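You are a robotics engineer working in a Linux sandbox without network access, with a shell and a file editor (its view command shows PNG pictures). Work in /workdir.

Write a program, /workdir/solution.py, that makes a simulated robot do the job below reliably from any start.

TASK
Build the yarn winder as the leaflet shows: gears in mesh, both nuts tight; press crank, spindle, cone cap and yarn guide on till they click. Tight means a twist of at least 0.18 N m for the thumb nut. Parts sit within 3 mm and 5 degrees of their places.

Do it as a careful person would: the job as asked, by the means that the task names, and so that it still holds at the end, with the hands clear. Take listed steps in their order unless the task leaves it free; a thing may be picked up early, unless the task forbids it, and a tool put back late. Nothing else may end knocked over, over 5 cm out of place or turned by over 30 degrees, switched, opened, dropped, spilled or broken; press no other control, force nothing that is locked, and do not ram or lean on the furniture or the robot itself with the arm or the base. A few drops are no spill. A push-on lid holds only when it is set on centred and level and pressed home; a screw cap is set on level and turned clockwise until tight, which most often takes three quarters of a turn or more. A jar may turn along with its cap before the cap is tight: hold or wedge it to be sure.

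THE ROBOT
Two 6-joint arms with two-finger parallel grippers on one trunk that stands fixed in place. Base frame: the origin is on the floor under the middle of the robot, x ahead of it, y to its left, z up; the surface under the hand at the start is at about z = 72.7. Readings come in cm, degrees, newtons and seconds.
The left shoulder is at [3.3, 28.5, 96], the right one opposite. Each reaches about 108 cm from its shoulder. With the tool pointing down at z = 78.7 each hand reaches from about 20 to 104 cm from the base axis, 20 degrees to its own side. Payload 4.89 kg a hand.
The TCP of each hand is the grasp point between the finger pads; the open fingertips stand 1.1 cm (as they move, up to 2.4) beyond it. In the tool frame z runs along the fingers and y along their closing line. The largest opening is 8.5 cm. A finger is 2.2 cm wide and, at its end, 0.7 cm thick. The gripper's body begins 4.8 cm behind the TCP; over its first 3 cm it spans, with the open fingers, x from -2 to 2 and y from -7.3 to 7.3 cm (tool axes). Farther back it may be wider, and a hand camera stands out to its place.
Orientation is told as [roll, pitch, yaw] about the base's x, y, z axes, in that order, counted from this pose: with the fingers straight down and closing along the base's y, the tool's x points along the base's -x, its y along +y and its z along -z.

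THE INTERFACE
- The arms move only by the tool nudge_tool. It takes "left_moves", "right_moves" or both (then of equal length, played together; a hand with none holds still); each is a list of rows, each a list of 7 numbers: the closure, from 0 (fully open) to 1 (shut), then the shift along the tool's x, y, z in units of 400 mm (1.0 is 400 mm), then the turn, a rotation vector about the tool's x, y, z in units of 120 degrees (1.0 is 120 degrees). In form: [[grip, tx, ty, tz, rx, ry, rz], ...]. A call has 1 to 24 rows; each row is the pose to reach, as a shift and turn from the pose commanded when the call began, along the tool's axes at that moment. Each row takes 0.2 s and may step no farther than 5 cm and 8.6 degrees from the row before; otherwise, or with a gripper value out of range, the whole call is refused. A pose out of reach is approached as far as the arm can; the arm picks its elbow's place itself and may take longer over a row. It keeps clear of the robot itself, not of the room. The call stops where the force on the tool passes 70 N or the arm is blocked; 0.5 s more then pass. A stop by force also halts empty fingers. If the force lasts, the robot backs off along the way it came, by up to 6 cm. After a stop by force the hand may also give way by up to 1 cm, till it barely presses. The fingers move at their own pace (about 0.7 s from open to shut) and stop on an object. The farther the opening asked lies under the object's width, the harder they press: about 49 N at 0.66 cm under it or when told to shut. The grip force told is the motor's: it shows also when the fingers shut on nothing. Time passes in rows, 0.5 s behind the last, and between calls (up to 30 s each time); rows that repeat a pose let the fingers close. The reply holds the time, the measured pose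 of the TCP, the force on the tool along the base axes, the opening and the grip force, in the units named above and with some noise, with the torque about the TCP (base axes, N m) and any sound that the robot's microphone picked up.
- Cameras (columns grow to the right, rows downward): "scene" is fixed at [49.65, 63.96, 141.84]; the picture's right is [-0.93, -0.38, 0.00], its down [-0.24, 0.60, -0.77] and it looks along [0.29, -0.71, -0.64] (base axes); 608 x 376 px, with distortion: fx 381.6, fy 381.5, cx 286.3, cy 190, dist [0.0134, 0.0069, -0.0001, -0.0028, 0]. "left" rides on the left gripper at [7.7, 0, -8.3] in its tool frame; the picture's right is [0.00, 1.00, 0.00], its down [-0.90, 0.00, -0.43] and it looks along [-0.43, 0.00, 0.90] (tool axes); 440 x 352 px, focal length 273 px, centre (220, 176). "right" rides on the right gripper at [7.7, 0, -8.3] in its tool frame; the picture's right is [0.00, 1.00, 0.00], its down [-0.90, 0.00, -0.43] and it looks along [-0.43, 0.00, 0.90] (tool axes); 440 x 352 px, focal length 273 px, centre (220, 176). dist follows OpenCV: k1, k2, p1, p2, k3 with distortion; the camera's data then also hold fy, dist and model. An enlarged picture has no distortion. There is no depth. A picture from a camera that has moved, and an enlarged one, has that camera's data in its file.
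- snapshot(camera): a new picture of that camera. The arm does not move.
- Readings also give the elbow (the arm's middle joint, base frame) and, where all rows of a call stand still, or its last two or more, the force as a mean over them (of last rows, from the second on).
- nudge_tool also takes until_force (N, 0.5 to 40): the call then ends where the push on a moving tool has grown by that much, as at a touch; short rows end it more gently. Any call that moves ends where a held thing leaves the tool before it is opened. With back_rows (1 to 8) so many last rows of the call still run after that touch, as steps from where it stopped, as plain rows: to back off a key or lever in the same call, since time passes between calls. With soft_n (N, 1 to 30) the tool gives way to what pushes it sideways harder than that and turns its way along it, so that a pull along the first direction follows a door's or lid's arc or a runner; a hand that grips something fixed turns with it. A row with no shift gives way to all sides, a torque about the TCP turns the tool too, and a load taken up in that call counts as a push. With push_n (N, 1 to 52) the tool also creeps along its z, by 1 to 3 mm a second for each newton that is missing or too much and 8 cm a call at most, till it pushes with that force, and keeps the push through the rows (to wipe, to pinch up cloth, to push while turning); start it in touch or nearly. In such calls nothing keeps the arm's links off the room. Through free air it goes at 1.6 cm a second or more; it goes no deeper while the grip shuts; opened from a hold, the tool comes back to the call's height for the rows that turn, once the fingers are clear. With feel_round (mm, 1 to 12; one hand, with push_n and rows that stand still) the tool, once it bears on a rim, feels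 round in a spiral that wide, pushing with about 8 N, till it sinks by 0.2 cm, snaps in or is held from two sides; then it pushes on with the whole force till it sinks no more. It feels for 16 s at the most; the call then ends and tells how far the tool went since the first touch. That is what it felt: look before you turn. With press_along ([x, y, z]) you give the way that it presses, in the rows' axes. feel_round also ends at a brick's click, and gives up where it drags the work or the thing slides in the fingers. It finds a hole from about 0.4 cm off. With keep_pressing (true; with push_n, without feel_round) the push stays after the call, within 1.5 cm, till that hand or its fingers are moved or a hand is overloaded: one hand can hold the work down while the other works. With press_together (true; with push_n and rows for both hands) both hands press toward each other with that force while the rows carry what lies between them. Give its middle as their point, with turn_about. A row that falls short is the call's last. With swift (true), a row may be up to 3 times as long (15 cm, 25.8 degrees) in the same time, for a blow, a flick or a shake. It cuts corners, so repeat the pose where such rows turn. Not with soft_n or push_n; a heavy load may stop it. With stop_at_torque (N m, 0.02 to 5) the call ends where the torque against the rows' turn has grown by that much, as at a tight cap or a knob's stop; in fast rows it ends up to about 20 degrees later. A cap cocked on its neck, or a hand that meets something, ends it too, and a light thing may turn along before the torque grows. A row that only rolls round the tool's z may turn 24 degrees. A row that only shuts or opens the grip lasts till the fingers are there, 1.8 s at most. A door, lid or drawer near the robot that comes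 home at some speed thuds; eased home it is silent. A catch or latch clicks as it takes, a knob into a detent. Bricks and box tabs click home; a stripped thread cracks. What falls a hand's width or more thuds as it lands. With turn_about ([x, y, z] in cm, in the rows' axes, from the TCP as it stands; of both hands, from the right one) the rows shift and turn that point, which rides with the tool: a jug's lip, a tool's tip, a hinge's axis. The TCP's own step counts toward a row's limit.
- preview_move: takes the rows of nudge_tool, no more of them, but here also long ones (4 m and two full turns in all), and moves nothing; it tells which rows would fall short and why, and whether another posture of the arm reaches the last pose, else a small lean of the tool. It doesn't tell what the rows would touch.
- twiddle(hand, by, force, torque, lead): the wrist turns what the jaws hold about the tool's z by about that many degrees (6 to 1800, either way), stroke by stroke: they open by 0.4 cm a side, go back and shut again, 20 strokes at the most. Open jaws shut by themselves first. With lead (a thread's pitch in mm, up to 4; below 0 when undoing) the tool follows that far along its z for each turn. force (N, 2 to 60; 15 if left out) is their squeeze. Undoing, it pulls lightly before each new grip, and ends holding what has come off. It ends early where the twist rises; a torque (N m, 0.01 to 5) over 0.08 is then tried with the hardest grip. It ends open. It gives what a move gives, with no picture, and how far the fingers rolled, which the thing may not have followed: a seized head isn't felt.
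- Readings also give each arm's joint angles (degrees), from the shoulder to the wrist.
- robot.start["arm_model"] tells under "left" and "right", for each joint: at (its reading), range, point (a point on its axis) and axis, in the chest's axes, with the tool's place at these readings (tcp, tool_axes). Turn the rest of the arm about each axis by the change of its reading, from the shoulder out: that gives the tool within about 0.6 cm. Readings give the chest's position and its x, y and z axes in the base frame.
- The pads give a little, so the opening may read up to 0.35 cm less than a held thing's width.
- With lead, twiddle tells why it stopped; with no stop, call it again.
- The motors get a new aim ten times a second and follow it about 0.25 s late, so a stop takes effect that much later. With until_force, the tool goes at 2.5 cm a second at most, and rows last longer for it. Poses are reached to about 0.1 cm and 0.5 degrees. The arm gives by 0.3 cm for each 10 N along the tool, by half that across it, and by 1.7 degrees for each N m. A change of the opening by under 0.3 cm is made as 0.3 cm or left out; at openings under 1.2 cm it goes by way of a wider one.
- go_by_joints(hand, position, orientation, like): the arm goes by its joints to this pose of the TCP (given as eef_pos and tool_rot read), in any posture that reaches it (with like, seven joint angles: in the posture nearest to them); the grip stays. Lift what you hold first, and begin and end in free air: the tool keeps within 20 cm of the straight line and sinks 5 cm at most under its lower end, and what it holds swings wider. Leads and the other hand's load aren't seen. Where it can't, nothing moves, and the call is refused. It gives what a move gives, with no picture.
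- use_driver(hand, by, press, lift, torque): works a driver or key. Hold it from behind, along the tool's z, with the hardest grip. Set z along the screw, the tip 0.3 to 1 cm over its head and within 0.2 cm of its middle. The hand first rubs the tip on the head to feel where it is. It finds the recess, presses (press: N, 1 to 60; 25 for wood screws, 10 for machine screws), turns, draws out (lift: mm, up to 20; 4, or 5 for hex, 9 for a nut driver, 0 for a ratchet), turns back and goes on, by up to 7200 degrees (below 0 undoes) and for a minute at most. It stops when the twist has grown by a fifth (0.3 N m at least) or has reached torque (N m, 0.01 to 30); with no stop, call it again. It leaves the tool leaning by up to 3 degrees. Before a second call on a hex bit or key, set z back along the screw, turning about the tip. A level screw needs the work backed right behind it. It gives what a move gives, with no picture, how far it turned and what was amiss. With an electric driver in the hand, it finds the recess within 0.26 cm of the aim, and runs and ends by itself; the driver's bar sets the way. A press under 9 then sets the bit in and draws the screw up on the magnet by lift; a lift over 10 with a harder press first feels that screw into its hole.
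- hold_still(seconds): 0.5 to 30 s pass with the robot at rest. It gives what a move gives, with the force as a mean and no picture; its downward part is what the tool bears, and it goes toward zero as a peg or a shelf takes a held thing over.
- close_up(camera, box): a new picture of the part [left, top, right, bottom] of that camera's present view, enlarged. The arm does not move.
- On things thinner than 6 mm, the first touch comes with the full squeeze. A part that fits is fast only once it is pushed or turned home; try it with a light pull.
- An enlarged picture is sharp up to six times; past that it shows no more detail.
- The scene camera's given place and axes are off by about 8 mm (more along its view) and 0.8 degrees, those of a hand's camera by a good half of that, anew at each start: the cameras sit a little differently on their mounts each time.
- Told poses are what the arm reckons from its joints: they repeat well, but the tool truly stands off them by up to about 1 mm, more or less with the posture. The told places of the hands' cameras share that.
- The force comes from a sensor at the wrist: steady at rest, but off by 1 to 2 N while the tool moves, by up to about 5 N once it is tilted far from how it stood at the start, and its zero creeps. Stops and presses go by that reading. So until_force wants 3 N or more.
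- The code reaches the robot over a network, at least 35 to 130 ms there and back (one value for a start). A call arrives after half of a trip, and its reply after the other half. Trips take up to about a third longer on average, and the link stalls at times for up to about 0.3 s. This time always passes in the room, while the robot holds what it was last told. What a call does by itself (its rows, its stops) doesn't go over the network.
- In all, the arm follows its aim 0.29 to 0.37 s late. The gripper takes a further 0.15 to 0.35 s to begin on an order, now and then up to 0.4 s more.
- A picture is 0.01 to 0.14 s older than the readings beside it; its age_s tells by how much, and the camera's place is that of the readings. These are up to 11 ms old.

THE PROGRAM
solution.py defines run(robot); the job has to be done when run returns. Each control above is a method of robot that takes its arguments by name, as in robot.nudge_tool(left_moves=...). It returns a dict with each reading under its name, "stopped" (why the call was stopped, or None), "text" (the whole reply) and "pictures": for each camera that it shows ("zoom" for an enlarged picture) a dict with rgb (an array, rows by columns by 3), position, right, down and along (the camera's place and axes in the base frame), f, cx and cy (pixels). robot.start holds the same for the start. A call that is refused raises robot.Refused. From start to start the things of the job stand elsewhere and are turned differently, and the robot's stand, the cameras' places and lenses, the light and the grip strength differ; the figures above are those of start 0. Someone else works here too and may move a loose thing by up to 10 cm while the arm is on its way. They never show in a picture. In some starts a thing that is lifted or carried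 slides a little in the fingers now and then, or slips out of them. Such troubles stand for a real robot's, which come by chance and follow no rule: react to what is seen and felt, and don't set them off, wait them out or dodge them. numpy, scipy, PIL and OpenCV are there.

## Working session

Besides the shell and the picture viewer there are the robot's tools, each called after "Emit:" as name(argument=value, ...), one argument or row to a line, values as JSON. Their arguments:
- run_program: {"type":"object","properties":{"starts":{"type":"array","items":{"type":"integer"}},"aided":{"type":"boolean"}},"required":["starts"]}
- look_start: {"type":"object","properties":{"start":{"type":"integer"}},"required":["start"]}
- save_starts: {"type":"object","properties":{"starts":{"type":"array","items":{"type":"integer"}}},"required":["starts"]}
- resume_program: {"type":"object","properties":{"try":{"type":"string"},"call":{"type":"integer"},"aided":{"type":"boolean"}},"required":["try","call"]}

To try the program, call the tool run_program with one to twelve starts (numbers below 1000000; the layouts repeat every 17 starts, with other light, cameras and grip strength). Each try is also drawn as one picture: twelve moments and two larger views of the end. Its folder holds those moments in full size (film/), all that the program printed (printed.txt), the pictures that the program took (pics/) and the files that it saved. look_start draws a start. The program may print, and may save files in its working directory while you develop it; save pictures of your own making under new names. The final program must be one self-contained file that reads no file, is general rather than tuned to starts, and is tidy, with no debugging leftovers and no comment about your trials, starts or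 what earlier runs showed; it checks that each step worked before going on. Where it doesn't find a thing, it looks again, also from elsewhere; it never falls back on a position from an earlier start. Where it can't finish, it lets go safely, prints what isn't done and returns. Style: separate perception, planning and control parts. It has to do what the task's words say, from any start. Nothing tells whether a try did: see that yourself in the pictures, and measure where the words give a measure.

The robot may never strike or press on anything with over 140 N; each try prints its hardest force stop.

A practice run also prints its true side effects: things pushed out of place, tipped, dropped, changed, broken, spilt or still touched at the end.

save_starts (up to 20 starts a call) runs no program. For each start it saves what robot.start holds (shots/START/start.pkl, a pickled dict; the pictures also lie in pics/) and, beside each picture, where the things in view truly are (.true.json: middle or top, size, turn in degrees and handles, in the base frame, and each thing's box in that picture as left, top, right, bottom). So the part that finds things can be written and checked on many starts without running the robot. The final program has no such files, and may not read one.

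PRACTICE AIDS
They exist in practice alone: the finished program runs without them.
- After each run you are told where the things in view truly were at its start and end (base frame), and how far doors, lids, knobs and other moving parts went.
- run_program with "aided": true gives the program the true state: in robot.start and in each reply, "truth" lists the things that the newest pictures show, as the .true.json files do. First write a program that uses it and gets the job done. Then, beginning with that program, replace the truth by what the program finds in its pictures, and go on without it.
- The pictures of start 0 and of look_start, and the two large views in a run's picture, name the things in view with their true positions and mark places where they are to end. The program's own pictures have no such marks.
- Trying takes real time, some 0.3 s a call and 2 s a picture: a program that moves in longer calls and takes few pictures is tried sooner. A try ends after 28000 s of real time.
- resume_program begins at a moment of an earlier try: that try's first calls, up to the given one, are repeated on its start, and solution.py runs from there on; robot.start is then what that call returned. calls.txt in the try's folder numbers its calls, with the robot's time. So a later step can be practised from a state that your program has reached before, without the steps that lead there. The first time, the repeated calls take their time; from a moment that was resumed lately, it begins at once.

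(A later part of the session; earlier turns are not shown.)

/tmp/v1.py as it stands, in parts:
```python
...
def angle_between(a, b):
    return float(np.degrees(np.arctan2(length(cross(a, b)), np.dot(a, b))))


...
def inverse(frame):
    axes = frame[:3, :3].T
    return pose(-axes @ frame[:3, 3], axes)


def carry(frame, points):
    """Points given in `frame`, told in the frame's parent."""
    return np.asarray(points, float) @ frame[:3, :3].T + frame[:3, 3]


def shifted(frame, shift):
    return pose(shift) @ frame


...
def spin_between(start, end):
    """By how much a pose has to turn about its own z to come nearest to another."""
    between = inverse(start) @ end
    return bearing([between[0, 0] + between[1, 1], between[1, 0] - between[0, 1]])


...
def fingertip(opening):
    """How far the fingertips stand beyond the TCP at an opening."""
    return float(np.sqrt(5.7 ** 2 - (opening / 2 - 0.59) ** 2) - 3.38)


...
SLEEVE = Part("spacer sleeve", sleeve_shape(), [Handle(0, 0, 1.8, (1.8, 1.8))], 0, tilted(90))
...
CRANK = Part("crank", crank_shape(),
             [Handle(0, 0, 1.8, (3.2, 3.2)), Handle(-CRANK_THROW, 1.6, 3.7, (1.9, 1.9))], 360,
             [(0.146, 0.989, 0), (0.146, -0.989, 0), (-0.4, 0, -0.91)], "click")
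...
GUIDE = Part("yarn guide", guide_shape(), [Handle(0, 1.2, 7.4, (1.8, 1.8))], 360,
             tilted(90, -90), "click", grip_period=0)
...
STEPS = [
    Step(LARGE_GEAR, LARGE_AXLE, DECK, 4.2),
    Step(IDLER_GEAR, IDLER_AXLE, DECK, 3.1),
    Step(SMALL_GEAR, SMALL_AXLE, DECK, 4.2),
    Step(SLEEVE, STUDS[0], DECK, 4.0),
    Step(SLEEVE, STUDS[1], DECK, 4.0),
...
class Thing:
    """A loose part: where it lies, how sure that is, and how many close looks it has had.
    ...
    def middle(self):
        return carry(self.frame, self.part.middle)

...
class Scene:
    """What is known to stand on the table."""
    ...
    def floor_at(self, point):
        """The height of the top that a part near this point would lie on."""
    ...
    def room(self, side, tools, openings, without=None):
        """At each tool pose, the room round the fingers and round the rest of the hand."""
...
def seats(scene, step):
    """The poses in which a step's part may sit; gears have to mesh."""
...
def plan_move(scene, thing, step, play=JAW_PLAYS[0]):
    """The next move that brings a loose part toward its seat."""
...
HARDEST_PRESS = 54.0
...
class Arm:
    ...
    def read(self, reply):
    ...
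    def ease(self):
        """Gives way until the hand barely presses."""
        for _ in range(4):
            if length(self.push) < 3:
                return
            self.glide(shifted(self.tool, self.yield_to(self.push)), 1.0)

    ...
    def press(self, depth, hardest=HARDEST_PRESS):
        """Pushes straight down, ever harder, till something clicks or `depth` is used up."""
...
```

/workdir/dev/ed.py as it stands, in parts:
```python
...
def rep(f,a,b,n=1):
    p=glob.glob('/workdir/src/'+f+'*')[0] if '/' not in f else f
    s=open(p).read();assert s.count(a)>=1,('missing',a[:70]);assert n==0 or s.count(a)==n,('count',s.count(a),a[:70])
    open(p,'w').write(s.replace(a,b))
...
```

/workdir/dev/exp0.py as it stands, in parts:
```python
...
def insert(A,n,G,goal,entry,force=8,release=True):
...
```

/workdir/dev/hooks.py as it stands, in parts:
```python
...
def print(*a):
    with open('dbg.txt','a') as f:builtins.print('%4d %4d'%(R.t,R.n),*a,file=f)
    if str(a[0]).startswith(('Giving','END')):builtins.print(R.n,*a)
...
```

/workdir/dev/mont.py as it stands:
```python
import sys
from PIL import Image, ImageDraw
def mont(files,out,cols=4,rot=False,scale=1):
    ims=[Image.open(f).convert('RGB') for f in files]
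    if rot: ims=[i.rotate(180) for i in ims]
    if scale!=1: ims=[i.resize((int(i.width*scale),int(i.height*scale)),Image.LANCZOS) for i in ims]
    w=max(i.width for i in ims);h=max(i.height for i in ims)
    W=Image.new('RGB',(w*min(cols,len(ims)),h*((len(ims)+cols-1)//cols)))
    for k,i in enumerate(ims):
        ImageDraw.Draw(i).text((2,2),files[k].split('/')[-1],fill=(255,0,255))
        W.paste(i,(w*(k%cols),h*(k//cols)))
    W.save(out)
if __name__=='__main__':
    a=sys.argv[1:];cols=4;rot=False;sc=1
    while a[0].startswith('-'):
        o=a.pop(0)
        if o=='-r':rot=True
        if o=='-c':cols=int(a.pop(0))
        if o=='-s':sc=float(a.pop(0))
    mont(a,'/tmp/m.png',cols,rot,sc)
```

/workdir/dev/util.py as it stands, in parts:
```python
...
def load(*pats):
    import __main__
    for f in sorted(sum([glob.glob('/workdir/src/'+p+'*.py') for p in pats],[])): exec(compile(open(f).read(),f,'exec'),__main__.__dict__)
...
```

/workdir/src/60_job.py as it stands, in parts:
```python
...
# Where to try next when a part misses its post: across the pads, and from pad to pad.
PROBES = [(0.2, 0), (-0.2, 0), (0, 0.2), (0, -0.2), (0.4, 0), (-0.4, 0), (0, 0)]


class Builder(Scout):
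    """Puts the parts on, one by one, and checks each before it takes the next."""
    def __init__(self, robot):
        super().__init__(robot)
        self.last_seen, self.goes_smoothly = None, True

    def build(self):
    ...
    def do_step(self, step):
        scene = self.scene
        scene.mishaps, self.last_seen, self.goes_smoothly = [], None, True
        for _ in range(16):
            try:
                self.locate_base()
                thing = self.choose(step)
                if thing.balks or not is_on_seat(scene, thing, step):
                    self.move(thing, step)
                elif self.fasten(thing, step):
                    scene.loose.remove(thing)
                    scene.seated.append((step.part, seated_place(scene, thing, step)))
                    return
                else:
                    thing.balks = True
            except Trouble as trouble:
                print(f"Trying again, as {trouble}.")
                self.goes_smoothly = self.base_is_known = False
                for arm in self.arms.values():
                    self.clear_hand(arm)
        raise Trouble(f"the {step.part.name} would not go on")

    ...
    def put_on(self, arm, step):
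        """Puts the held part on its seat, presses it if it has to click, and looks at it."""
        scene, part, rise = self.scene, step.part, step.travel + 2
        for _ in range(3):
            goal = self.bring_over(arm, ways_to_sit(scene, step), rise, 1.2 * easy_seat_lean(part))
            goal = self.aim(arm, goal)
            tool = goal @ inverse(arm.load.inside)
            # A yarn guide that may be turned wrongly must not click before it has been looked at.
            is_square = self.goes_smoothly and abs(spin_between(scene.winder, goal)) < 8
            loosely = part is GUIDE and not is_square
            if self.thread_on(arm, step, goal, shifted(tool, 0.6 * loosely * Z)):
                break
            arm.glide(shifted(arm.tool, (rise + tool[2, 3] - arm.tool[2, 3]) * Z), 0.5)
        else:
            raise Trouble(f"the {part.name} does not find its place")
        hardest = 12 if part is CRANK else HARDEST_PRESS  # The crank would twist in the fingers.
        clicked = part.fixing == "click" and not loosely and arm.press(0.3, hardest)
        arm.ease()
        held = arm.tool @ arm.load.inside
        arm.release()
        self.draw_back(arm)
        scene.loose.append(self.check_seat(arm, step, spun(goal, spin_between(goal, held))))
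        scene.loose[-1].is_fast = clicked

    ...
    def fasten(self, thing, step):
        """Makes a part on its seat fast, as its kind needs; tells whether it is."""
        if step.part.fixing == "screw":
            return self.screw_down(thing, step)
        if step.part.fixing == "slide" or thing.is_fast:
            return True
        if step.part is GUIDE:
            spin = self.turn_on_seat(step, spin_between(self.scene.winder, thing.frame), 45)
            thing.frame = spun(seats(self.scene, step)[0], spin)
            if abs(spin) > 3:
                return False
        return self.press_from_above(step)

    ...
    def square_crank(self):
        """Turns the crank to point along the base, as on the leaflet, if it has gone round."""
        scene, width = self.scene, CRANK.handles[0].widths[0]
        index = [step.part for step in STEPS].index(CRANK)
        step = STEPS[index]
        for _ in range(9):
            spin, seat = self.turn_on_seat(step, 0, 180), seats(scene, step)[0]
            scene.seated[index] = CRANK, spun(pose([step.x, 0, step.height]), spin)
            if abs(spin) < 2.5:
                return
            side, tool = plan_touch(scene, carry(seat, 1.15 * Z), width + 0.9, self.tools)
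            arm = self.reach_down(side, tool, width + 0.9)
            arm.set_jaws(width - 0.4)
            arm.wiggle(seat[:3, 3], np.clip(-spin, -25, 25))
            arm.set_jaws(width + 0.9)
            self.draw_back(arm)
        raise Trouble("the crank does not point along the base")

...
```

```bash
cd /workdir && cat dev/ed.py && python - <<'E'
import sys; sys.path.insert(0,'dev')
from ed import *
rep('60',"""        self.last_seen, self.goes_smoothly = None, True
""","""        self.last_seen = None
""")
rep('60',"""        scene.mishaps, self.last_seen, self.goes_smoothly = [], None, True
""","""        scene.mishaps, self.last_seen = [], None
""")
rep('60',"""                self.goes_smoothly = self.base_is_known = False
""","""                self.base_is_known = False
""")
rep('60',"""        \"\"\"Puts the held part on its seat, presses it if it has to click, and looks at it.\"\"\"
        scene, part, rise = self.scene, step.part, step.travel + 2
""","""        \"\"\"Puts the held part on its seat, presses it if it has to click, and looks at it.

        The yarn guide is only set in loosely: its hook can't be seen while it is held,
        and it must not click before its turn has been checked.
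        \"\"\"
        scene, part, rise = self.scene, step.part, step.travel + 2
        loosely = part is GUIDE
""")
rep('60',"""            # A yarn guide that may be turned wrongly must not click before it has been looked at.
            is_square = self.goes_smoothly and abs(spin_between(scene.winder, goal)) < 8
            loosely = part is GUIDE and not is_square
""","")
rep('60',"""        hardest = 12 if part is CRANK else HARDEST_PRESS  # The crank would twist in the fingers.
        clicked = part.fixing == "click" and not loosely and arm.press(0.3, hardest)
        arm.ease()
""","""        if part.fixing == "click" and not loosely:
            # Under a hard push the crank would twist in the fingers.
            arm.press(0.3, 12 if part is CRANK else HARDEST_PRESS)
        arm.ease()
        clicked = part.fixing == "click" and arm.clicked
""")
rep('60',"""            if abs(spin) > 3:
""","""            if abs(spin) > SQUARE_ENOUGH:
""")
rep('60',"""            if abs(spin) < 2.5:
""","""            if abs(spin) < SQUARE_ENOUGH:
""")
rep('60',"""(-0.4, 0), (0, 0)]
""","""(-0.4, 0), (0, 0)]
# By how many degrees the crank and the yarn guide may seem turned on their seats.
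SQUARE_ENOUGH = 2.5
""")
E
sed -n '/STEP spacer/,/STEP bridge/p' runs/025_start154/dbg.txt | cut -c1-200; sed -n '/STEP spacer/,/STEP bridge/p' runs/025_start117/dbg.txt | cut -c1-200; sed -n '/STEP spacer/,/STEP bridge/p' runs/025_start122/dbg.txt | cut -c1-200
```

```text
import glob
def rep(f,a,b,n=1):
    p=glob.glob('/workdir/src/'+f+'*')[0] if '/' not in f else f
    s=open(p).read();assert s.count(a)>=1,('missing',a[:70]);assert n==0 or s.count(a)==n,('count',s.count(a),a[:70])
    open(p,'w').write(s.replace(a,b))
def cut(f,a,z,b):
    """replace from the start of a up to (not including) z"""
    p=glob.glob('/workdir/src/'+f+'*')[0] if '/' not in f else f
    s=open(p).read();assert s.count(a)==1,('count',s.count(a),a[:70]);i=s.index(a);j=s.index(z,i+1) if z else len(s)
    open(p,'w').write(s[:i]+b+s[j:])
 292  233 STEP spacer sleeve
 292  233 Trying again, as the spacer sleeve lies out of the fingers' reach.
 315  241   base [77.59 11.14 74.48] -84.17 0.71 [([77.6, 11.1, 77.8], -84.0)]
 319  244   seat spacer sleeve 0.17 at [-11.49   0.01   3.33] tilt 0.1 | err [-16.07 -22.23   4.21] truetilt 90
 329  254   examine spacer sleeve 0.53 at [-31.92  17.4    0.07] tilt 89.9 | err [0.04 0.01 0.05] truetilt 90
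 329  254   note spacer sleeve 0.53 at [-31.92  17.4    0.07] tilt 89.9 | err [0.04 0.01 0.05] truetilt 90 
 329  254  surveyed [-32.  18.] 1 4 pics 135
 339  263   examine spacer sleeve 0.51 at [-31.9   17.54  -0.18] tilt 92.9 | err [ 0.19 -0.   -0.25] truetilt 90
 339  263   note spacer sleeve 0.51 at [-31.9   17.54  -0.18] tilt 92.9 | err [ 0.19 -0.   -0.25] truetilt 90 DROPPED
 339  263  surveyed [-29.   6.] 1 3 pics 140
 344  269   note spacer sleeve 0.67 at [-41.82  -7.16  -1.12] tilt 0.4 | err [ 0.22  0.12 -0.45] truetilt 0 
 344  269  surveyed [-29. -12.] 1 3 pics 144
 359  279   examine spacer sleeve 0.34 at [13.22  4.7   0.34] tilt 107.3 | err [ -8.77 -47.18   0.06] truetilt 90
 362  282   examine spacer sleeve 0.24 at [13.91 -4.59  1.9 ] tilt 89.7 | err [-17.98 -48.85   1.89] truetilt 90
 362  282  surveyed [29.  6.] 1 3 pics 150
 372  291   examine spacer sleeve 0.25 at [15.72 -1.77  1.86] tilt 91.7 | err [-15.17 -48.58   1.82] truetilt 90
 372  291  surveyed [ 29. -12.] 1 3 pics 155
 372  291   plan spacer sleeve left lean 15 w 1.8+1.2 stage [-20. -13.   1.] tilt 90
 393  299   examine spacer sleeve 0.61 at [-31.98  17.23   0.31] tilt 93.9 | err [-0.13  0.03  0.22] truetilt 90
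 400  301   grip 1.8 25.5 [ 0.04 -0.01 -0.03]
 407  305   held spacer sleeve  0.78 [-0.    0.01  0.03] [-0.    0.04 -0.28]  err [-0.06 -0.12  0.15] truetilt 87
 415  310   plan spacer sleeve left lean 60 w 1.8+1.2 seat
 427  317   examine spacer sleeve 0.78 at [-19.56 -12.5    0.96] tilt 90.2 | err [0.09 0.06 0.03] truetilt 90
 433  319   grip 1.8 25.3 [-0.03 -0.    0.02]
 443  324   held spacer sleeve  0.95 [-0.02 -0.    0.01] [ 0.   -0.01 -0.01]  err [-0.    0.08  0.09] truetilt 1
 443  325   aim [-0.11  0.04  0.01] 0.73 644
 452  328   threaded True [0.05 0.   0.  ] [-0.2 -0.6 -0.1]
 456  332   seat spacer sleeve 0.76 at [-11.52   0.04   2.41] tilt 0.7 | err [-0.05  0.04  0.1 ] truetilt 0
 456  332 The spacer sleeve is on.
 456  332 STEP spacer sleeve
 456  332   plan spacer sleeve left lean 0 w 1.8+1.2 seat
 469  339   examine spacer sleeve 0.67 at [-41.69  -7.16  -0.63] tilt 0.0 | err [-0.   -0.02  0.05] truetilt 0
 476  341   grip 1.72 23.3 [0.04 0.02 0.02]
 485  346   held spacer sleeve  0.86 [-0.03  0.   -0.03] [-0.02  0.09  0.03]  err [-0.04  0.04  0.1 ] truetilt 0
 485  347   aim [ 0.04 -0.05 -0.  ] 0.76 359
 495  351   threaded True [ 0.04  0.   -0.02] [-0.1  1.3  7.4]
 501  357   seat spacer sleeve 0.86 at [7.82 0.07 2.33] tilt 0.4 | err [0.06 0.07 0.02] truetilt 0
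 501  357 The spacer sleeve is on.
 501  357 STEP bridge plate
 262  168 STEP spacer sleeve
 262  168   plan spacer sleeve left lean 0 w 1.8+1.2 seat
 274  175   examine spacer sleeve 0.69 at [ -5.1  -16.07   0.05] tilt 0.0 | err [-0.01  0.01  0.04] truetilt 0
 283  178 Trying again, as the fingers have not got the part.
 296  188   base [76.14 12.69 73.46] -75.71 0.71 [([76.2, 12.6, 76.8], -76.0)]
 296  188   plan spacer sleeve left lean 0 w 1.8+1.2 seat
 307  195   examine spacer sleeve 0.01 at [ -3.74 -14.96  -3.53] tilt 2.9 | err [-5.58  2.48 -3.57] truetilt 0
 307  195 Trying again, as the spacer sleeve is not where it was seen.
 316  203   base [76.16 12.67 73.43] -75.77 0.71 [([76.2, 12.6, 76.8], -76.0)]
 320  206   seat spacer sleeve 0.16 at [-11.47  -0.01   3.4 ] tilt 0.4 | err [ 7.02 13.68  3.33] truetilt 0
 324  210   note spacer sleeve 0.70 at [  0.09 -10.29   0.24] tilt 0.8 | err [-0.09 -0.05  0.17] truetilt 0 
 324  210  surveyed [ -5. -16.] 1 4 pics 92
 324  210   plan spacer sleeve left lean 0 w 1.8+1.2 seat
 335  217   examine spacer sleeve 0.63 at [  0.08 -10.21   0.08] tilt 0.0 | err [-0.02 -0.02  0.01] truetilt 0
 342  219   grip 1.8 34.1 [ 0.03 -0.01 -0.02]
 349  223   held spacer sleeve  0.85 [ 0.   -0.   -0.04] [ 0.05  0.21 -0.17]  err [ 0.02 -0.03  0.1 ] truetilt 0
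 349  224   aim [-0.02 -0.02  0.  ] 0.77 325
 358  227   threaded True [-0.03 -0.02 -0.  ] [-1.2  0.5  6.4]
 365  233   seat spacer sleeve 0.66 at [-11.5   -0.04   2.41] tilt 0.2 | err [-0.03 -0.01  0.04] truetilt 0
 365  233 The spacer sleeve is on.
 365  233 STEP spacer sleeve
 365  233   plan spacer sleeve left lean 0 w 1.8+1.2 seat
 376  240   examine spacer sleeve 0.68 at [-33.44  12.15   0.16] tilt 0.0 | err [-0.05  0.03  0.08] truetilt 0
 383  242   grip 1.71 28.6 [0.01 0.01 0.02]
 392  246   held spacer sleeve  0.81 [-0. -0. -0.] [ 0.05  0.16 -0.01]  err [0.   0.04 0.06] truetilt 0
 392  247   aim [0.06 0.06 0.  ] 0.76 530
 402  251   threaded True [-0.    0.04  0.04] [-0.3 -0.2  1.4]
 406  255   seat spacer sleeve 0.67 at [ 7.79 -0.03  2.4 ] tilt 0.5 | err [-0.05  0.03  0.04] truetilt 0
 406  255 The spacer sleeve is on.
 406  255 STEP bridge plate
 246  163 STEP spacer sleeve
 246  163   plan spacer sleeve left lean 0 w 1.8+1.2 seat
 258  170   examine spacer sleeve 0.67 at [-24.61   3.72  -0.02] tilt 0.0 | err [ 0.16  0.02 -0.02] truetilt 0
 267  173 Trying again, as the fingers have not got the part.
 280  183   base [78.89 23.24 74.37] -79.70 0.73 [([78.8, 23.2, 77.6], -80.0)]
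 280  183   plan spacer sleeve left lean 0 w 1.8+1.2 seat
 292  190   examine spacer sleeve 0.01 at [-23.15   5.33  -3.36] tilt 2.1 | err [-6.97  2.56 -3.29] truetilt 0
 292  190 Trying again, as the spacer sleeve is not where it was seen.
 302  198   base [78.9  23.23 74.36] -79.64 0.73 [([78.8, 23.2, 77.6], -80.0)]
 306  201   seat spacer sleeve 0.15 at [-11.51   0.02   3.35] tilt 0.3 | err [-10.16  -9.84   3.4 ] truetilt 0
 310  205   note spacer sleeve 0.74 at [-19.33  11.87   0.14] tilt 0.6 | err [ 0.11 -0.01  0.2 ] truetilt 0 
 310  205  surveyed [-25.   4.] 1 4 pics 89
 310  205   plan spacer sleeve left lean 0 w 1.8+1.2 seat
 321  212   examine spacer sleeve 0.65 at [-19.35  11.89   0.18] tilt 0.3 | err [0.12 0.01 0.24] truetilt 0
 331  216   grip 1.76 25.8 [-0.03 -0.03  0.05]
 338  220   held spacer sleeve  0.86 [0.01 0.   0.02] [ 0.09  0.06 -0.01]  err [0.09 0.13 0.29] truetilt 0
 338  221   aim [-0.01  0.04 -0.  ] 0.73 324
 346  224   threaded True [-0.03 -0.04  0.05] [-0.4 -0.5  1.4]
 351  228   seat spacer sleeve 0.70 at [-11.48  -0.01   2.55] tilt 0.2 | err [0.11 0.07 0.3 ] truetilt 0
 351  228 The spacer sleeve is on.
 351  228 STEP spacer sleeve
 351  228   plan spacer sleeve left lean 0 w 1.8+1.2 seat
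 363  235   examine spacer sleeve 0.66 at [-31.19  -5.93  -0.  ] tilt 0.0 | err [0.19 0.07 0.05] truetilt 0
 372  239   grip 1.76 27.1 [-0.03 -0.04  0.  ]
 379  243   held spacer sleeve  0.83 [-0.   -0.   -0.04] [-0.    0.2   0.05]  err [0.15 0.03 0.11] truetilt 0
 379  244   aim [-0.02 -0.01 -0.  ] 0.67 547
 388  247   threaded True [-0.   -0.04 -0.04] [-1.6 -0.2  6.3]
 395  253   seat spacer sleeve 0.63 at [ 7.79 -0.    2.41] tilt 0.4 | err [0.12 0.01 0.17] truetilt 0
 395  253 The spacer sleeve is on.
 395  253 STEP bridge plate
```

```bash
cd /workdir && for s in 154 103 120 137; do echo == $s; grep "sleeve" runs/025_start$s/dbg.txt | head -12 | cut -c1-200; done; python dev/mont.py -c 4 $(ls runs/025_start154/o_0[0-2]*ex*sleeve* | head -8)
```

```text
== 154
  76   63   examine spacer sleeve 0.56 at [-32.18  19.21  -0.28] tilt 87.0 | err [ 0.13  0.01 -0.17] truetilt 90
  76   63   note spacer sleeve 0.56 at [-32.18  19.21  -0.28] tilt 87.0 | err [ 0.13  0.01 -0.17] truetilt 90 
  93   77   examine spacer sleeve 0.24 at [10.84 13.94 -2.83] tilt 66.2 | err [  0.01 -42.35  -2.4 ] truetilt 90
  96   80   examine spacer sleeve 0.36 at [13.17  4.66  0.05] tilt 106.9 | err [ -8.75 -47.27  -0.14] truetilt 90
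 112   98   examine spacer sleeve 0.22 at [13.77 -1.36  1.86] tilt 92.1 | err [-14.74 -48.51   1.9 ] truetilt 90
 136  124   examine spacer sleeve 0.49 at [-32.2   19.24  -0.1 ] tilt 90.0 | err [ 0.16  0.04 -0.03] truetilt 90
 148  138   examine spacer sleeve 0.53 at [-32.2   18.96   0.19] tilt 86.4 | err [-0.11  0.01  0.31] truetilt 90
 148  138   note spacer sleeve 0.53 at [-32.2   18.96   0.19] tilt 86.4 | err [-0.11  0.01  0.31] truetilt 90 DROPPED
 174  165   examine spacer sleeve 0.65 at [-41.79  -7.43  -0.74] tilt 0.0 | err [ 0.05 -0.05  0.03] truetilt 0
 174  165   note spacer sleeve 0.65 at [-41.79  -7.43  -0.74] tilt 0.0 | err [ 0.05 -0.05  0.03] truetilt 0 
 292  233 STEP spacer sleeve
 292  233 Trying again, as the spacer sleeve lies out of the fingers' reach.
== 103
 100   79   examine spacer sleeve 0.56 at [-32.15  19.3   -0.44] tilt 86.5 | err [ 0.09  0.11 -0.4 ] truetilt 90
 100   79   note spacer sleeve 0.56 at [-32.15  19.3   -0.44] tilt 86.5 | err [ 0.09  0.11 -0.4 ] truetilt 90 
 124  100   examine spacer sleeve 0.33 at [13.14 -4.68  0.32] tilt 107.8 | err [-18.12 -48.11   0.04] truetilt 90
 136  113   examine spacer sleeve 0.23 at [15.75 -2.83  3.29] tilt 59.8 | err [-15.4  -49.4    3.74] truetilt 90
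 139  116   examine spacer sleeve 0.36 at [14.87  4.76 -0.45] tilt 73.9 | err [ -8.8  -47.16  -0.2 ] truetilt 90
 163  142   examine spacer sleeve 0.57 at [-32.16  19.07   0.01] tilt 89.7 | err [-0.14  0.08  0.  ] truetilt 90
 163  142   note spacer sleeve 0.57 at [-32.16  19.07   0.01] tilt 89.7 | err [-0.14  0.08  0.  ] truetilt 90 
 168  145   examine spacer sleeve 0.25 at [14.95 -3.    2.11] tilt 98.0 | err [-15.55 -48.59   1.98] truetilt 90
 173  148   examine spacer sleeve 0.31 at [-28.37   4.86   0.4 ] tilt 91.2 | err [-12.13  -5.19   0.37] truetilt 90
 185  162   examine spacer sleeve 0.56 at [-32.15  19.11  -0.03] tilt 86.3 | err [-0.1   0.08  0.02] truetilt 90
 185  162   note spacer sleeve 0.56 at [-32.15  19.11  -0.03] tilt 86.3 | err [-0.1   0.08  0.02] truetilt 90 DROPPED
 189  165   examine spacer sleeve 0.35 at [-48.7   13.96  -5.06] tilt 88.1 | err [-6.13 17.05 -5.04] truetilt 90
== 120
  75   64   examine spacer sleeve 0.51 at [-32.01  17.25   0.26] tilt 94.1 | err [-0.07  0.02  0.29] truetilt 90
  75   64   note spacer sleeve 0.51 at [-32.01  17.25   0.26] tilt 94.1 | err [-0.07  0.02  0.29] truetilt 90 
 101   87   examine spacer sleeve 0.36 at [13.16  4.6   0.18] tilt 106.9 | err [ -8.81 -47.2    0.02] truetilt 90
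 104   90   examine spacer sleeve 0.28 at [14.11 -0.96  0.5 ] tilt 96.3 | err [-15.23 -48.15   0.5 ] truetilt 90
 107   93   examine spacer sleeve 0.32 at [13.09 -4.69  0.16] tilt 107.9 | err [-18.07 -48.08  -0.01] truetilt 90
 118  105   examine spacer sleeve 0.36 at [13.18  4.71 -0.09] tilt 106.1 | err [ -8.71 -47.22  -0.23] truetilt 90
 122  108   examine spacer sleeve 0.11 at [14.17 -1.04 -0.46] tilt 52.3 | err [-13.75 -47.81   0.19] truetilt 90
 152  146   examine spacer sleeve 0.53 at [-32.15  19.11   0.12] tilt 86.6 | err [-0.    0.05  0.27] truetilt 90
 152  146   note spacer sleeve 0.53 at [-32.15  19.11   0.12] tilt 86.6 | err [-0.    0.05  0.27] truetilt 90 
 179  173   examine spacer sleeve 0.69 at [-41.76  -7.41  -0.57] tilt 0.3 | err [ 0.02 -0.03  0.13] truetilt 0
 179  173   note spacer sleeve 0.69 at [-41.76  -7.41  -0.57] tilt 0.3 | err [ 0.02 -0.03  0.13] truetilt 0 
 297  242 STEP spacer sleeve
== 137
  93   70   examine spacer sleeve 0.62 at [-32.05  17.53   0.  ] tilt 92.6 | err [ 0.18  0.14 -0.02] truetilt 90
  93   70   note spacer sleeve 0.62 at [-32.05  17.53   0.  ] tilt 92.6 | err [ 0.18  0.14 -0.02] truetilt 90 
 101   76   examine spacer sleeve 0.27 at [-52.     8.69   0.25] tilt 42.7 | err [15.45 11.48  0.63] truetilt 0
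 125   98   examine spacer sleeve 0.24 at [13.82 -1.41  1.78] tilt 92.1 | err [-14.7  -48.47   1.77] truetilt 90
 150  124   examine spacer sleeve 0.26 at [-28.04   6.69   0.61] tilt 98.4 | err [-11.97  -5.05   0.49] truetilt 90
 163  138   examine spacer sleeve 0.65 at [-32.08  17.44   0.11] tilt 90.2 | err [0.09 0.17 0.13] truetilt 90
 163  138   note spacer sleeve 0.65 at [-32.08  17.44   0.11] tilt 90.2 | err [0.09 0.17 0.13] truetilt 90 
 168  141   examine spacer sleeve 0.42 at [-49.06   7.95   5.59] tilt 90.4 | err [14.42  9.72  5.3 ] truetilt 0
 171  144   examine spacer sleeve 0.44 at [-50.89   8.3    5.16] tilt 94.6 | err [14.71  9.78  4.8 ] truetilt 0
 198  171   examine spacer sleeve 0.57 at [-41.85  -7.28  -0.69] tilt 0.0 | err [ 0.11  0.08 -0.08] truetilt 0
 198  171   note spacer sleeve 0.57 at [-41.85  -7.28  -0.69] tilt 0.0 | err [ 0.11  0.08 -0.08] truetilt 0 
 403  285 STEP spacer sleeve
```

View /tmp/m.png

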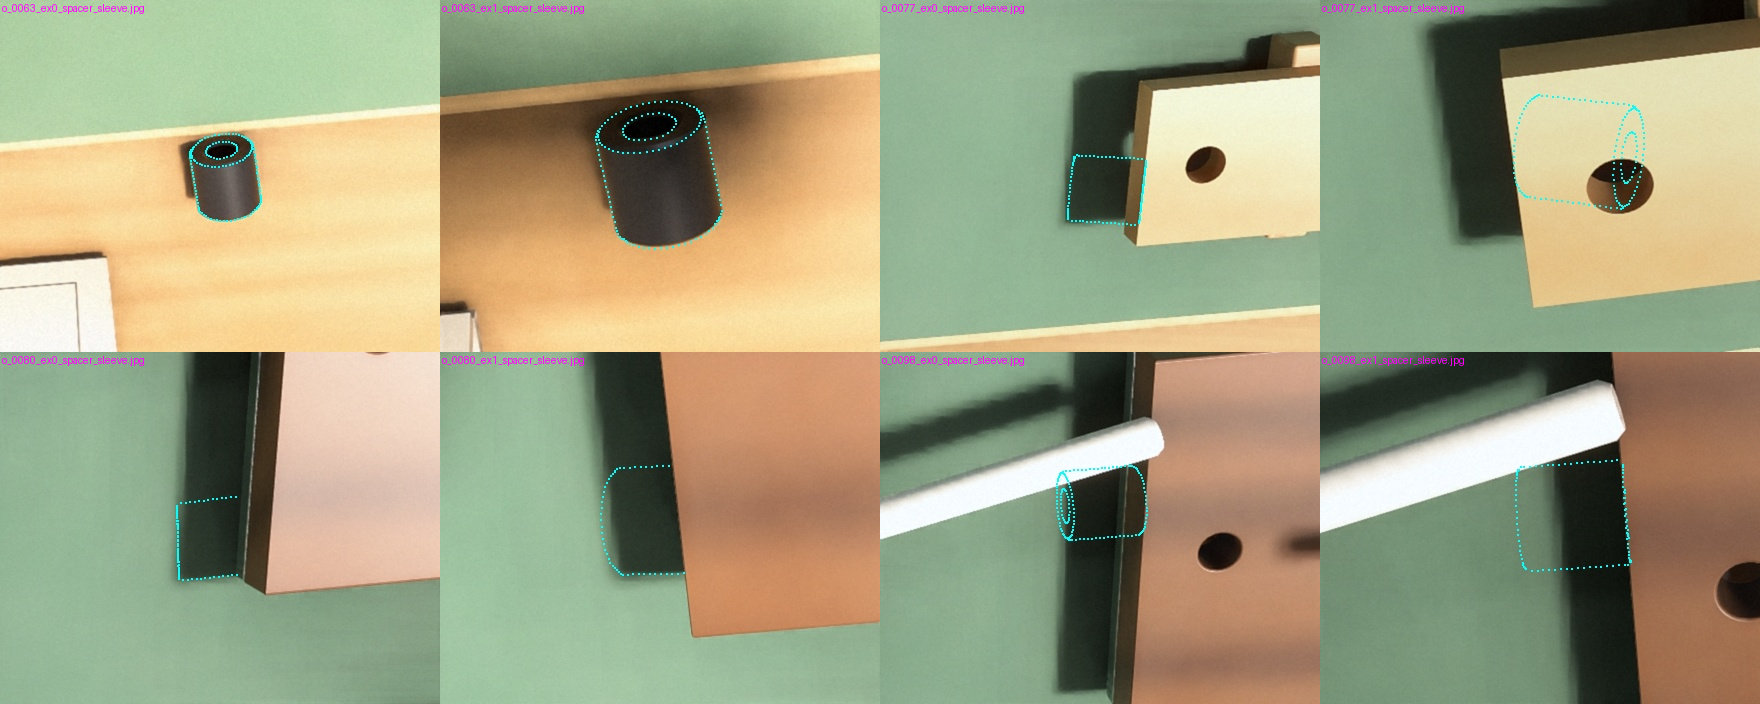

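```bash
cd /workdir && cat dev/plantest.py | head -50; sed -n 1,228p src/30_find.py
```

```text
exec(open('dev/util.py').read());load('0','1','2','3','4');exec(open('dev/logs.py').read())
import lay
RES=pickle.load(open('/tmp/res0.pkl','rb'))+pickle.load(open('/tmp/res4.pkl','rb'))
def frame_of(part,t,floor):
    """approximate pose from the truth record"""
    tilt,yaw=t['tilt'],t['yaw']
    if part is CRANK: R=turn(Z,yaw)@swing(CRANK.rests[int(yaw*7)%2],Z)
    else: R=turn(Z,yaw)@turn(X,tilt)
    F=pose(np.array(t['centre'])-R@part.middle,R)
    F[2,3]+=max(0,floor-carry(F,part.shape.corners)[:,2].min())
    return F
def scene_of(s):
    T=[t for t in lay.truth(s) if 'size' in t];tb=[t for t in T if t['name']=='bridge plate'][0]
    B=pose([*tb['centre'][:2],tb['foot_top_z'][0]],turn(Z,tb['yaw']))@pose([0,-11.5,-1.2]);sc=Scene(B)
    for t in T:
        p=NAMES.get(t['name'])
        if p is GUIDE:
            F=B@pose([33,11,.4]);sc.loose.append(Thing(GUIDE,F,1))
        elif p is PLATE:
            F=B@pose([0,11.5,1.2]);sc.loose.append(Thing(p,F,1))
        elif p and t['tilt']>5 and (rs:=[r for r in RES if int(r['run'])%17==s and r['name']==t['name'] and r['err']<1.5 and abs(r['tilt']-t['tilt'])<10]):
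            F=B@max(rs,key=lambda r:r['score'])['rel'];sc.loose.append(Thing(p,shifted(F,t['centre']-carry(F,p.middle)),1))
        elif p:sc.loose.append(Thing(p,frame_of(p,t,B[2,3]-.8*(off_board(carry(inverse(B),t['centre']))>-3)),1))
    return sc
def lean(T):return angle_between(T[:3,2],-Z)
Load=namedtuple('Load','part inside width play')
def sim(sc,steps=STEPS):
    for st in steps:
        th=min([t for t in sc.loose if t.part is st.part],key=lambda t:length(t.middle-carry(sc.winder,[st.x,0,0])),default=None);out=[];t0=time.time()
        if th is None:print('  (no %s in truth)'%st.part.name);sc.seated.append((st.part,pose([st.x,0,st.height])));continue
        at=carry(inverse(sc.board),th.middle);tl=angle_between(th.frame[:3,2],Z);odd=False
        try:
            for k in range(5):
                m=plan_move(sc,th,st);T=th.frame@m.tool;ld=Load(st.part,inverse(m.tool),m.width,m.play);sc.loose.remove(th)
                plan_peek(sc,m.side,T@pose(-HOVER*Z),m.width+m.play)
                goals=seats(sc,st) if m.stage is None else [spun(m.stage,a) for a in range(0,360,10 if st.part.round else 360)]
                F=plan_put(sc,m.side,T,ld,[(g,0) for g in goals],st.travel+2.1 if m.stage is None else 3);P=F@m.tool
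                way=plan_way(sc,m.side,shifted(T,2.5*Z),shifted(P,((st.travel if m.stage is None else 0)+1.5)*Z),m.width,ld)
                out.append('%s %d>%d tip%.2f%s h%d'%(m.side[0],lean(T),lean(P),carry(m.tool,[0,0,fingertip(m.width)])[2],' skew%d x%.1f'%(np.degrees(np.arcsin(m.tool[2,1])),m.contact[0]) if st.part is PLATE else '',max(w[2,3] for w in way)-sc.board[2,3]))
                odd|=lean(T)>16 and st.part not in(GUIDE,)
                if m.stage is None:break
                th=Thing(st.part,F,1);sc.loose.append(th)
        except Trouble as e:
            out.append('FAIL '+str(e));odd=True
            if th in sc.loose:sc.loose.remove(th)
        if VERB or (len(out)>2 or 'FAIL' in out[-1] or (odd and st.part not in(CRANK,SPINDLE))):print('  %-13s'%st.part.name,at[:2].round(),'%d'%tl,' | '.join(out),'%.0fs'%(time.time()-t0),flush=True)
        sc.seated.append((st.part,pose([st.x,0,st.height])))
if __name__=='__main__':
    VERB=len(sys.argv)==2
    for s in map(int,sys.argv[1:]):
# ---------------------------------------------------------------------------
# Perception: colours and search
# ---------------------------------------------------------------------------

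BOARD_COLOUR = np.array([0.79, 1.0, 0.83])
# For each paint: its hue, how far that may be off, and its least saturation.
PAINTS = {"red": (356, 13, 0.22), "blue": (220, 20, 0.3), "purple": (270, 24, 0.25),
          "yellow": (52, 11, 0.3), "orange": (22, 10, 0.5), "brass": (46, 11, 0.35),
          "wood": (34, 14, 0.22), "green": (140, 50, 0.09)}
# Scores from which a match is worth a second look, is believed, and needs no second look.
POSSIBLE, LIKELY, SURE = 0.42, 0.5, 0.66
LOOSELY, STANDING = (0.7, 0.7, 0.7, 6, 6, 6), (1, 1, 1, 0.01, 0.01, 5)


def likeness(rgb, paint, balance=1.0, glare=0.0):
    """How much each pixel looks like a paint, from 0 to 1; white glare counts as `glare`."""
    bright = np.clip((rgb.min(axis=-1) - 190) / 40, 0, 1)
    burnt = np.clip((rgb[..., 0] - 242) / 8, 0, 1)
    rgb = (rgb * (balance + (1 - balance) * bright[..., None]) + 4).astype(np.float32)
    hue, saturation, value = cv2.split(cv2.cvtColor(rgb / 255, cv2.COLOR_RGB2HSV))

    def over(amount, limit, softness):
        return np.clip(0.5 + (amount - limit) / softness, 0, 1)

    if paint == "black":
        match = over(0.04 + 0.12 * value, saturation * value, 0.04)
        match *= np.maximum(over(0.36, value, 0.25), glare)
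    elif paint == "white":
        match = over(0.15, saturation, 0.08) * over(value, 0.38, 0.3)
    else:
        middle, span, least = PAINTS[paint]
        if middle < 60:
            middle, span, least = middle + 8 * burnt, span + 8 * burnt, least * (1 - 0.3 * burnt)
        match = over(span, np.abs(wrap(hue - middle)), 0.8 * span)
        match *= over(saturation, least, least / 2)
    return np.maximum(match, glare * bright).astype(np.float32)


def white_balance(view):
    """The gains that give the board its own colour."""
    colour = np.median(view.soft[likeness(view.soft, "green") > 0.5], axis=0)
    return np.nan_to_num(BOARD_COLOUR * colour[1] / colour, nan=1.0)


def guess_winder(views):
    """Roughly where the base stands, as a gap in the middle of the green board, and how
    well the pictures agree with that."""
    xs, ys = np.arange(20, 140, 0.5), np.arange(-100, 100, 0.5)
    grid = np.dstack([*np.meshgrid(xs, ys), np.full((len(ys), len(xs)), TABLE_HEIGHT + 1)])
    green = np.zeros(grid.shape[:2], np.float32)
    for view in views:
        pixels = view.project(grid)
        shows = view.frames(pixels)
        green[shows & (green == 0)] = -1
        green[shows & (likeness(view.sample(pixels), "green") > 0.5)] = 1
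    patch = np.dstack(np.meshgrid(*[np.arange(-50, 50.1, 0.5)] * 2))
    guesses = []
    for yaw in range(-140, -39, 2):
        local = patch @ turn(Z, yaw)[:2, :2]
        outside, from_base = off_board(local), (np.abs(local) - BASE_HALF).max(axis=-1)
        pattern = np.select([from_base < 0, from_base < 3, outside < 0, outside < 3],
                            [-4, 3, 1, -1])
        score = cv2.filter2D(green, -1, pattern.astype(np.float32), borderType=cv2.BORDER_CONSTANT)
        place = grid[np.unravel_index(np.argmax(score), score.shape)]
        guesses.append((pose(place, turn(Z, yaw)), score.max() / np.abs(pattern).sum()))
    return max(guesses, key=lambda guess: guess[1])


def off_board(points):
    """How far points of the winder frame lie outside the board's edge."""
    return (np.abs(np.asarray(points)[..., :2] - BOARD_MIDDLE) - BOARD_HALF).max(axis=-1)


def blobs(view, part, scale, searched, count):
    """The pixels within `searched` where a spot of the part's size and paint stands out most."""
    radius = part.girth * scale
    match = likeness(view.soft, part.paint, view.balance, 0.5 if part.size < 6 else 0)
    inner = cv2.GaussianBlur(np.dstack([np.sqrt(view.soft), match]), (0, 0), 0.45 * radius)
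    around = np.array([np.roll(inner, step, (0, 1))
                       for step in circle(2 * radius, 0, 8)[:, :2].round().astype(int)])
    contrast = np.sort(np.linalg.norm((around - inner)[..., :3], axis=-1), axis=0)[:3].mean(axis=0)
    paint = np.maximum(0, inner[..., 3] - 0.5 * around[..., 3].mean(axis=0))
    score = searched * contrast / (contrast + 3) * (0.2 + paint)
    for _ in range(count):
        _, best, _, pixel = cv2.minMaxLoc(score)
        if best < 0.13:
            return
        yield best, pixel
        cv2.circle(score, pixel, int((1.2 + 0.3 * part.size) * scale), 0, -1)


def agreement(part, frame, view):
    """How well a pose agrees with a picture, from 0 to 1: the edges have to show, on
    every side, and the colour has to be right."""
    _, pixels, normals = view.outline(part.shape, frame)
    solid = view.silhouette(part.shape, frame, 0.25)
    rows, columns = np.nonzero(solid)
    inside = np.column_stack([columns, rows]) * 4 + 1.5
    middle = carry(frame, part.middle)
    depth = length(middle - view.eye) - min(part.size / 2, 1)
    shows = view.shows(view.eye + depth * view.rays(inside))
    if shows.sum() < 10 or len(pixels) < 20:
        return 0.0
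    offsets, strength = view.edges_near(pixels, normals, 5)
    blur = max(1.4, 0.035 * view.scale_at(middle))
    seen = (strength * np.exp(-0.5 * (offsets / blur) ** 2)).max(axis=1)
    banks = view.sample(np.array([pixels - 2 * blur * normals, pixels + 2 * blur * normals]))
    seen = np.maximum(seen, 0.7 * np.ptp(likeness(banks, part.paint, view.balance), axis=0))
    outward = normals * np.sign(((pixels - pixels.mean(axis=0)) * normals).sum(1, keepdims=True))
    sides = circle(1, 0, 12)[:, :2] @ outward.T > 0.9
    weakest = ((sides @ seen + 0.5 * seen.mean()) / (sides.sum(axis=1) + 1)).min()
    colours = view.sample(inside[None, shows])
    paints = np.array(part.shape.paints)[solid[rows, columns][shows] - 1]
    share = sum(likeness(colours[:, paints == paint], paint, view.balance, 0.7).sum()
                for paint in set(paints)) / len(paints)
    framed = view.frames(view.project(carry(frame, part.shape.skin))).mean()
    in_sight = min(1.0, 0.2 + framed, 0.4 + shows.mean())
    return (0.55 * seen.mean() + 0.45 * weakest) * min(1.0, 0.3 + share) * in_sight


def attitudes(part, yaw, any_way):
    """The ways in which a part may lie: at rest on a level top, or leaning on something."""
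    ups, is_round = [Z] + part.rests, part.round or part is GUIDE
    step = min(20 if any_way else 15, 150 / part.size)
    if any_way:
        ups = [turn(Z, spin) @ up for up in tilted(*np.arange(step, 175, step))
               for spin in np.arange(0, 360, 360 if is_round else 30 / up[0])]
    for up in ups:
        level = abs(up[2]) > 0.999
        spins = np.arange(0, 360, min(step, 10) if level else step)
        for spin in [0] if level and is_round else spins:
            yield turn(Z, yaw + spin) @ swing(up, Z)


def rough_poses(part, view, point, floor, turns):
    """Lays the part in each attitude on the floor near a point and slides it over the
    picture; gives the poses at which it matches, the best first."""
    shrink = min(1.0, (36 + 2 * part.size) / (part.size * view.scale_at(point)))
    small = cv2.resize(view.soft, tuple((view.size * shrink).round().astype(int).tolist()),
                       interpolation=cv2.INTER_AREA)
    dx, dy = (cv2.Sobel(small, cv2.CV_32F, a, 1 - a) / 4 for a in (1, 0))
    layers = []
    for angle in np.arange(8) * np.pi / 8:
        across = ((dx * np.cos(angle) + dy * np.sin(angle)) ** 2).sum(axis=2)
        whole = (dx * dx + dy * dy).sum(axis=2) + (8 + 0.15 * small.mean(axis=2)) ** 2
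        layers.append(cv2.GaussianBlur((across / whole) ** 2, (0, 0), 0.7))
    paints = sorted(set(part.shape.paints))
    layers += [likeness(small, paint, view.balance, 0.7) for paint in paints]
    reach = int((0.8 + 0.4 * part.size) * shrink * view.scale_at(point))
    layers = np.pad(np.array(layers, np.float32), [(0, 0)] + [(reach, reach + 1)] * 2)
    windows = np.lib.stride_tricks.sliding_window_view(layers, [2 * reach + 1] * 2, (1, 2))
    layer_of = 8 + np.array([paints.index(paint) for paint in [part.paint] + part.shape.paints])
    bare = copy.copy(view)
    bare.screens = []
    aim, poses = view.project(point), []
    for axes in turns:
        height = floor - ((part.shape.corners - part.middle) @ axes[2]).min()
        frame = pose(view.on_level(aim, height) - axes @ part.middle, axes)
        _, pixels, normals = bare.outline(part.shape, frame)
        solid = view.silhouette(part.shape, frame, shrink)
        fringe = (cv2.dilate(solid, np.ones((7, 7))) > 0) & (solid == 0)
        if len(pixels) < 15 or not fringe.any():
            continue
        direction = np.round(np.arctan2(normals[:, 1], normals[:, 0]) * 8 / np.pi).astype(int) % 8
        taps = ((1.0, direction, *((pixels + 0.5) * shrink).astype(int).T[::-1]),
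                (0.6, layer_of[solid[solid > 0]], *np.nonzero(solid)),
                (-0.6, layer_of[solid[fringe]], *np.nonzero(fringe)))
        score = 0
        for weight, layer, row, column in taps:
            some = np.linspace(0, len(layer) - 1, 110).astype(int)
            score = score + weight * windows[layer[some], row[some], column[some]].mean(axis=0)
        _, best, _, shift = cv2.minMaxLoc(score)
        middle = view.on_level(aim + (np.array(shift) - reach) / shrink, height)
        poses.append((best, pose(middle - axes @ part.middle, axes)))
    return [frame for _, frame in sorted(poses, key=lambda entry: -entry[0])]


def refine(part, frame, views, doubt, spread):
    """Fits a part from a pose that is nearly right; it also finds a gear's teeth and the
    turn of the yarn guide's hook."""
    spins = np.array([0, 0.25, -0.25, 0.5]) * part.period if 0 < part.period < 90 else [0]
    if part is GUIDE:
        frame = fit_edges(GUIDE_POST, frame, views, doubt, spread).frame
        spins, doubt = range(0, 360, 30), 0.12
    fit = max((fit_edges(part.shape, spun(frame, spin), views, doubt, spread) for spin in spins),
              key=lambda fit: fit.support)
    fit.score = float(np.mean([agreement(part, fit.frame, view) for view in views]))
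    return fit


def merit(fit):
    """Ranks the fits of one part: of two that agree alike, more edges tell more."""
    return fit.score + max(0, fit.score - 0.3) * fit.count ** 0.5


def recognise(part, view, point, floor, yaw):
    """The poses that a part may have near a point of a picture, the best first."""
    fits = [Fit(pose(point))]
    for any_way in (False, True) if part.rests else (False,):
        leaning = 0
        for frame in rough_poses(part, view, point, floor, attitudes(part, yaw, any_way)):
            level = part.round and abs(frame[2, 2]) > 0.999
            leaning += not level
            if level or leaning <= 4:
                fits.append(refine(part, frame, [view], 0.1 + 0.025 * part.size, LOOSELY))
        fits.sort(key=merit, reverse=True)
        if not (0.12 if part.size > 6 else 0.35) < fits[0].score < SURE:
            break
    return fits


def examine(part, frame, views, floor, yaw):
    """Fits a part, thought to lie at a pose, to pictures from several places."""
    guesses = recognise(part, views[-1], carry(frame, part.middle), floor, yaw)
    starts = [frame] + [guess.frame for guess in guesses[:3] if guess.score > 0.25]
    fit = max((refine(part, slide_into_place(part.shape, start, views, 0.8), views, 0.15, LOOSELY)
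               for start in starts), key=merit)
    if part in REVERSIBLE and fit.frame[:3, 2] @ (frame[:3, 2] + 3 * Z) < 0:
        fit.frame = fit.frame @ pose(2 * part.middle, turn(X, 180))
    if fit.frame[2, 2] > 0.99 and abs(fit.frame[2, 3] - floor) < 0.4:
        level = turned_about(fit.frame, carry(fit.frame, part.middle), swing(fit.frame[:3, 2], Z))
        level[2, 3] = (level[2, 3] + floor) / 2
        standing = refine(part, level, views, 0.1, (1, 1, 0.002, 0.01, 0.01, 5))
        if standing.score > fit.score - 0.08:
            return standing
    return fit
```

```bash
cd /workdir && cat dev/util.py | head -30; cat dev/resume.py; cat > /tmp/t.py <<'E'
exec(open('dev/util.py').read());load('0','1','2','3','4')
P={s.part.name:s.part for s in STEPS}
def scene_at(run,n):
    S=pickle.load(open('runs/%s/states.pkl'%run,'rb'))[n]
    sc=Scene(S['board']);sc.winder=S['winder'];sc.loose=[Thing(P[a],f,s) for a,f,s in S['loose']];sc.seated=[(P[a],f) for a,f in S['seated']]
    return sc
if __name__=='__main__':
  sc=scene_at('025_start154',233);st=STEPS[3]
  th=min([t for t in sc.loose if t.part is SLEEVE],key=lambda t:-t.middle[0])
  F=th.frame.copy()
  print(carry(inverse(sc.board),th.middle),th.middle, carry(F,SLEEVE.shape.corners)[:,2].min()-sc.floor_at(th.middle))
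  for dz in (-.2,0,.05,.1,.2,.3):
    th.frame=shifted(F,dz*Z)
    try:
        m=plan_move(sc,th,st);T=th.frame@m.tool;print(dz,m.side,m.play,angle_between(T[:3,2],-Z),carry(T,[0,0,fingertip(m.width)])-th.middle,sc.room(m.side,T[None],m.width+m.play,th))
    except Trouble as e:print(dz,e)
E
python /tmp/t.py
```

```text
import pickle,numpy as np,cv2,sys,glob,time
sys.path.insert(0,"/workdir")
import os
os.system("rm -f /tmp/m.png")
np.set_printoptions(suppress=True,linewidth=170,precision=3)
def sheet(ims,cols=4,out='/tmp/m.png',scale=1,labels=None):
    ims=[cv2.resize(np.ascontiguousarray(i),None,fx=scale,fy=scale,interpolation=cv2.INTER_AREA if scale<1 else cv2.INTER_LINEAR) for i in ims]
    ims=[np.dstack([i]*3) if i.ndim==2 else i for i in ims]
    h=max(i.shape[0] for i in ims);w=max(i.shape[1] for i in ims)
    W=np.zeros((h*((len(ims)+cols-1)//cols),w*min(cols,len(ims)),3),np.uint8)
    for k,i in enumerate(ims):
        i=i.astype(np.uint8).copy()
        if labels is not None:cv2.putText(i,str(labels[k]),(2,12),0,.45,(255,0,255),1)
        W[h*(k//cols):h*(k//cols)+i.shape[0],w*(k%cols):w*(k%cols)+i.shape[1]]=i
    cv2.imwrite(out,W[...,::-1])
def load(*pats):
    import __main__
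    for f in sorted(sum([glob.glob('/workdir/src/'+p+'*.py') for p in pats],[])): exec(compile(open(f).read(),f,'exec'),__main__.__dict__)
def draw(view,shape,frame,k=1,im=None,col=(0,255,255)):
    im=cv2.resize(view.rgb,None,fx=k,fy=k,interpolation=cv2.INTER_CUBIC) if im is None else im
    for p in view.outline(shape,frame)[1]:
        x,y=((p+.5)*k-.5).round().astype(int);im[y:y+2,x:x+2]=col
    return im
"""resume.py run call [drop-part] -> /tmp/r.py"""
import sys,pickle,base64
S=pickle.load(open('/workdir/runs/%s/states.pkl'%sys.argv[1],'rb'));st=S[max(k for k in S if k<=int(sys.argv[2]))]
open('/tmp/r.py','w').write('''
import base64
ST=pickle.loads(base64.b64decode(%r));GONE=%r;NSTEPS=%d
def build(s):
    P={t.part.name:t.part for t in STEPS};sc=s.scene=Scene(ST['board']);sc.winder=ST['winder']
    sc.loose=[Thing(P[n],f,c) for n,f,c in ST['loose'] if n!=GONE];sc.seated=[(P[n],f) for n,f in ST['seated']]
    for k,(m,b) in ST['arms'].items():s.arms[k].mount,s.arms[k].balance=m,b
    for st in STEPS[len(sc.seated):][:NSTEPS]:s.do_step(st);print('The',st.part.name,'is on')
Builder.build=build
def init(s,robot):s.arms={k:Arm(robot,k) for k in SHOULDER};s.scene,s.base_is_known=None,False
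Scout.__init__=init
'''%(base64.b64encode(pickle.dumps(st)),sys.argv[3] if len(sys.argv)>3 else '',int(sys.argv[4]) if len(sys.argv)>4 else 1))
[-32.114  18.309  -0.238] [92.63 44.81 74.33] -0.3764630031762266
-0.2 no grasp brings the spacer sleeve to its place
0 no grasp brings the spacer sleeve to its place
0.05 left 1.2 11.994706651918895 [ 0.255  0.044 -0.184] (array([0.163]), array([1.266]))
0.1 left 1.2 11.994706651918895 [ 0.255  0.044 -0.184] (array([0.213]), array([1.255]))
0.2 left 1.2 11.994706651918895 [ 0.255  0.044 -0.184] (array([0.264]), array([1.237]))
0.3 left 1.2 11.994706651918895 [ 0.255  0.044 -0.184] (array([0.266]), array([1.223]))
```

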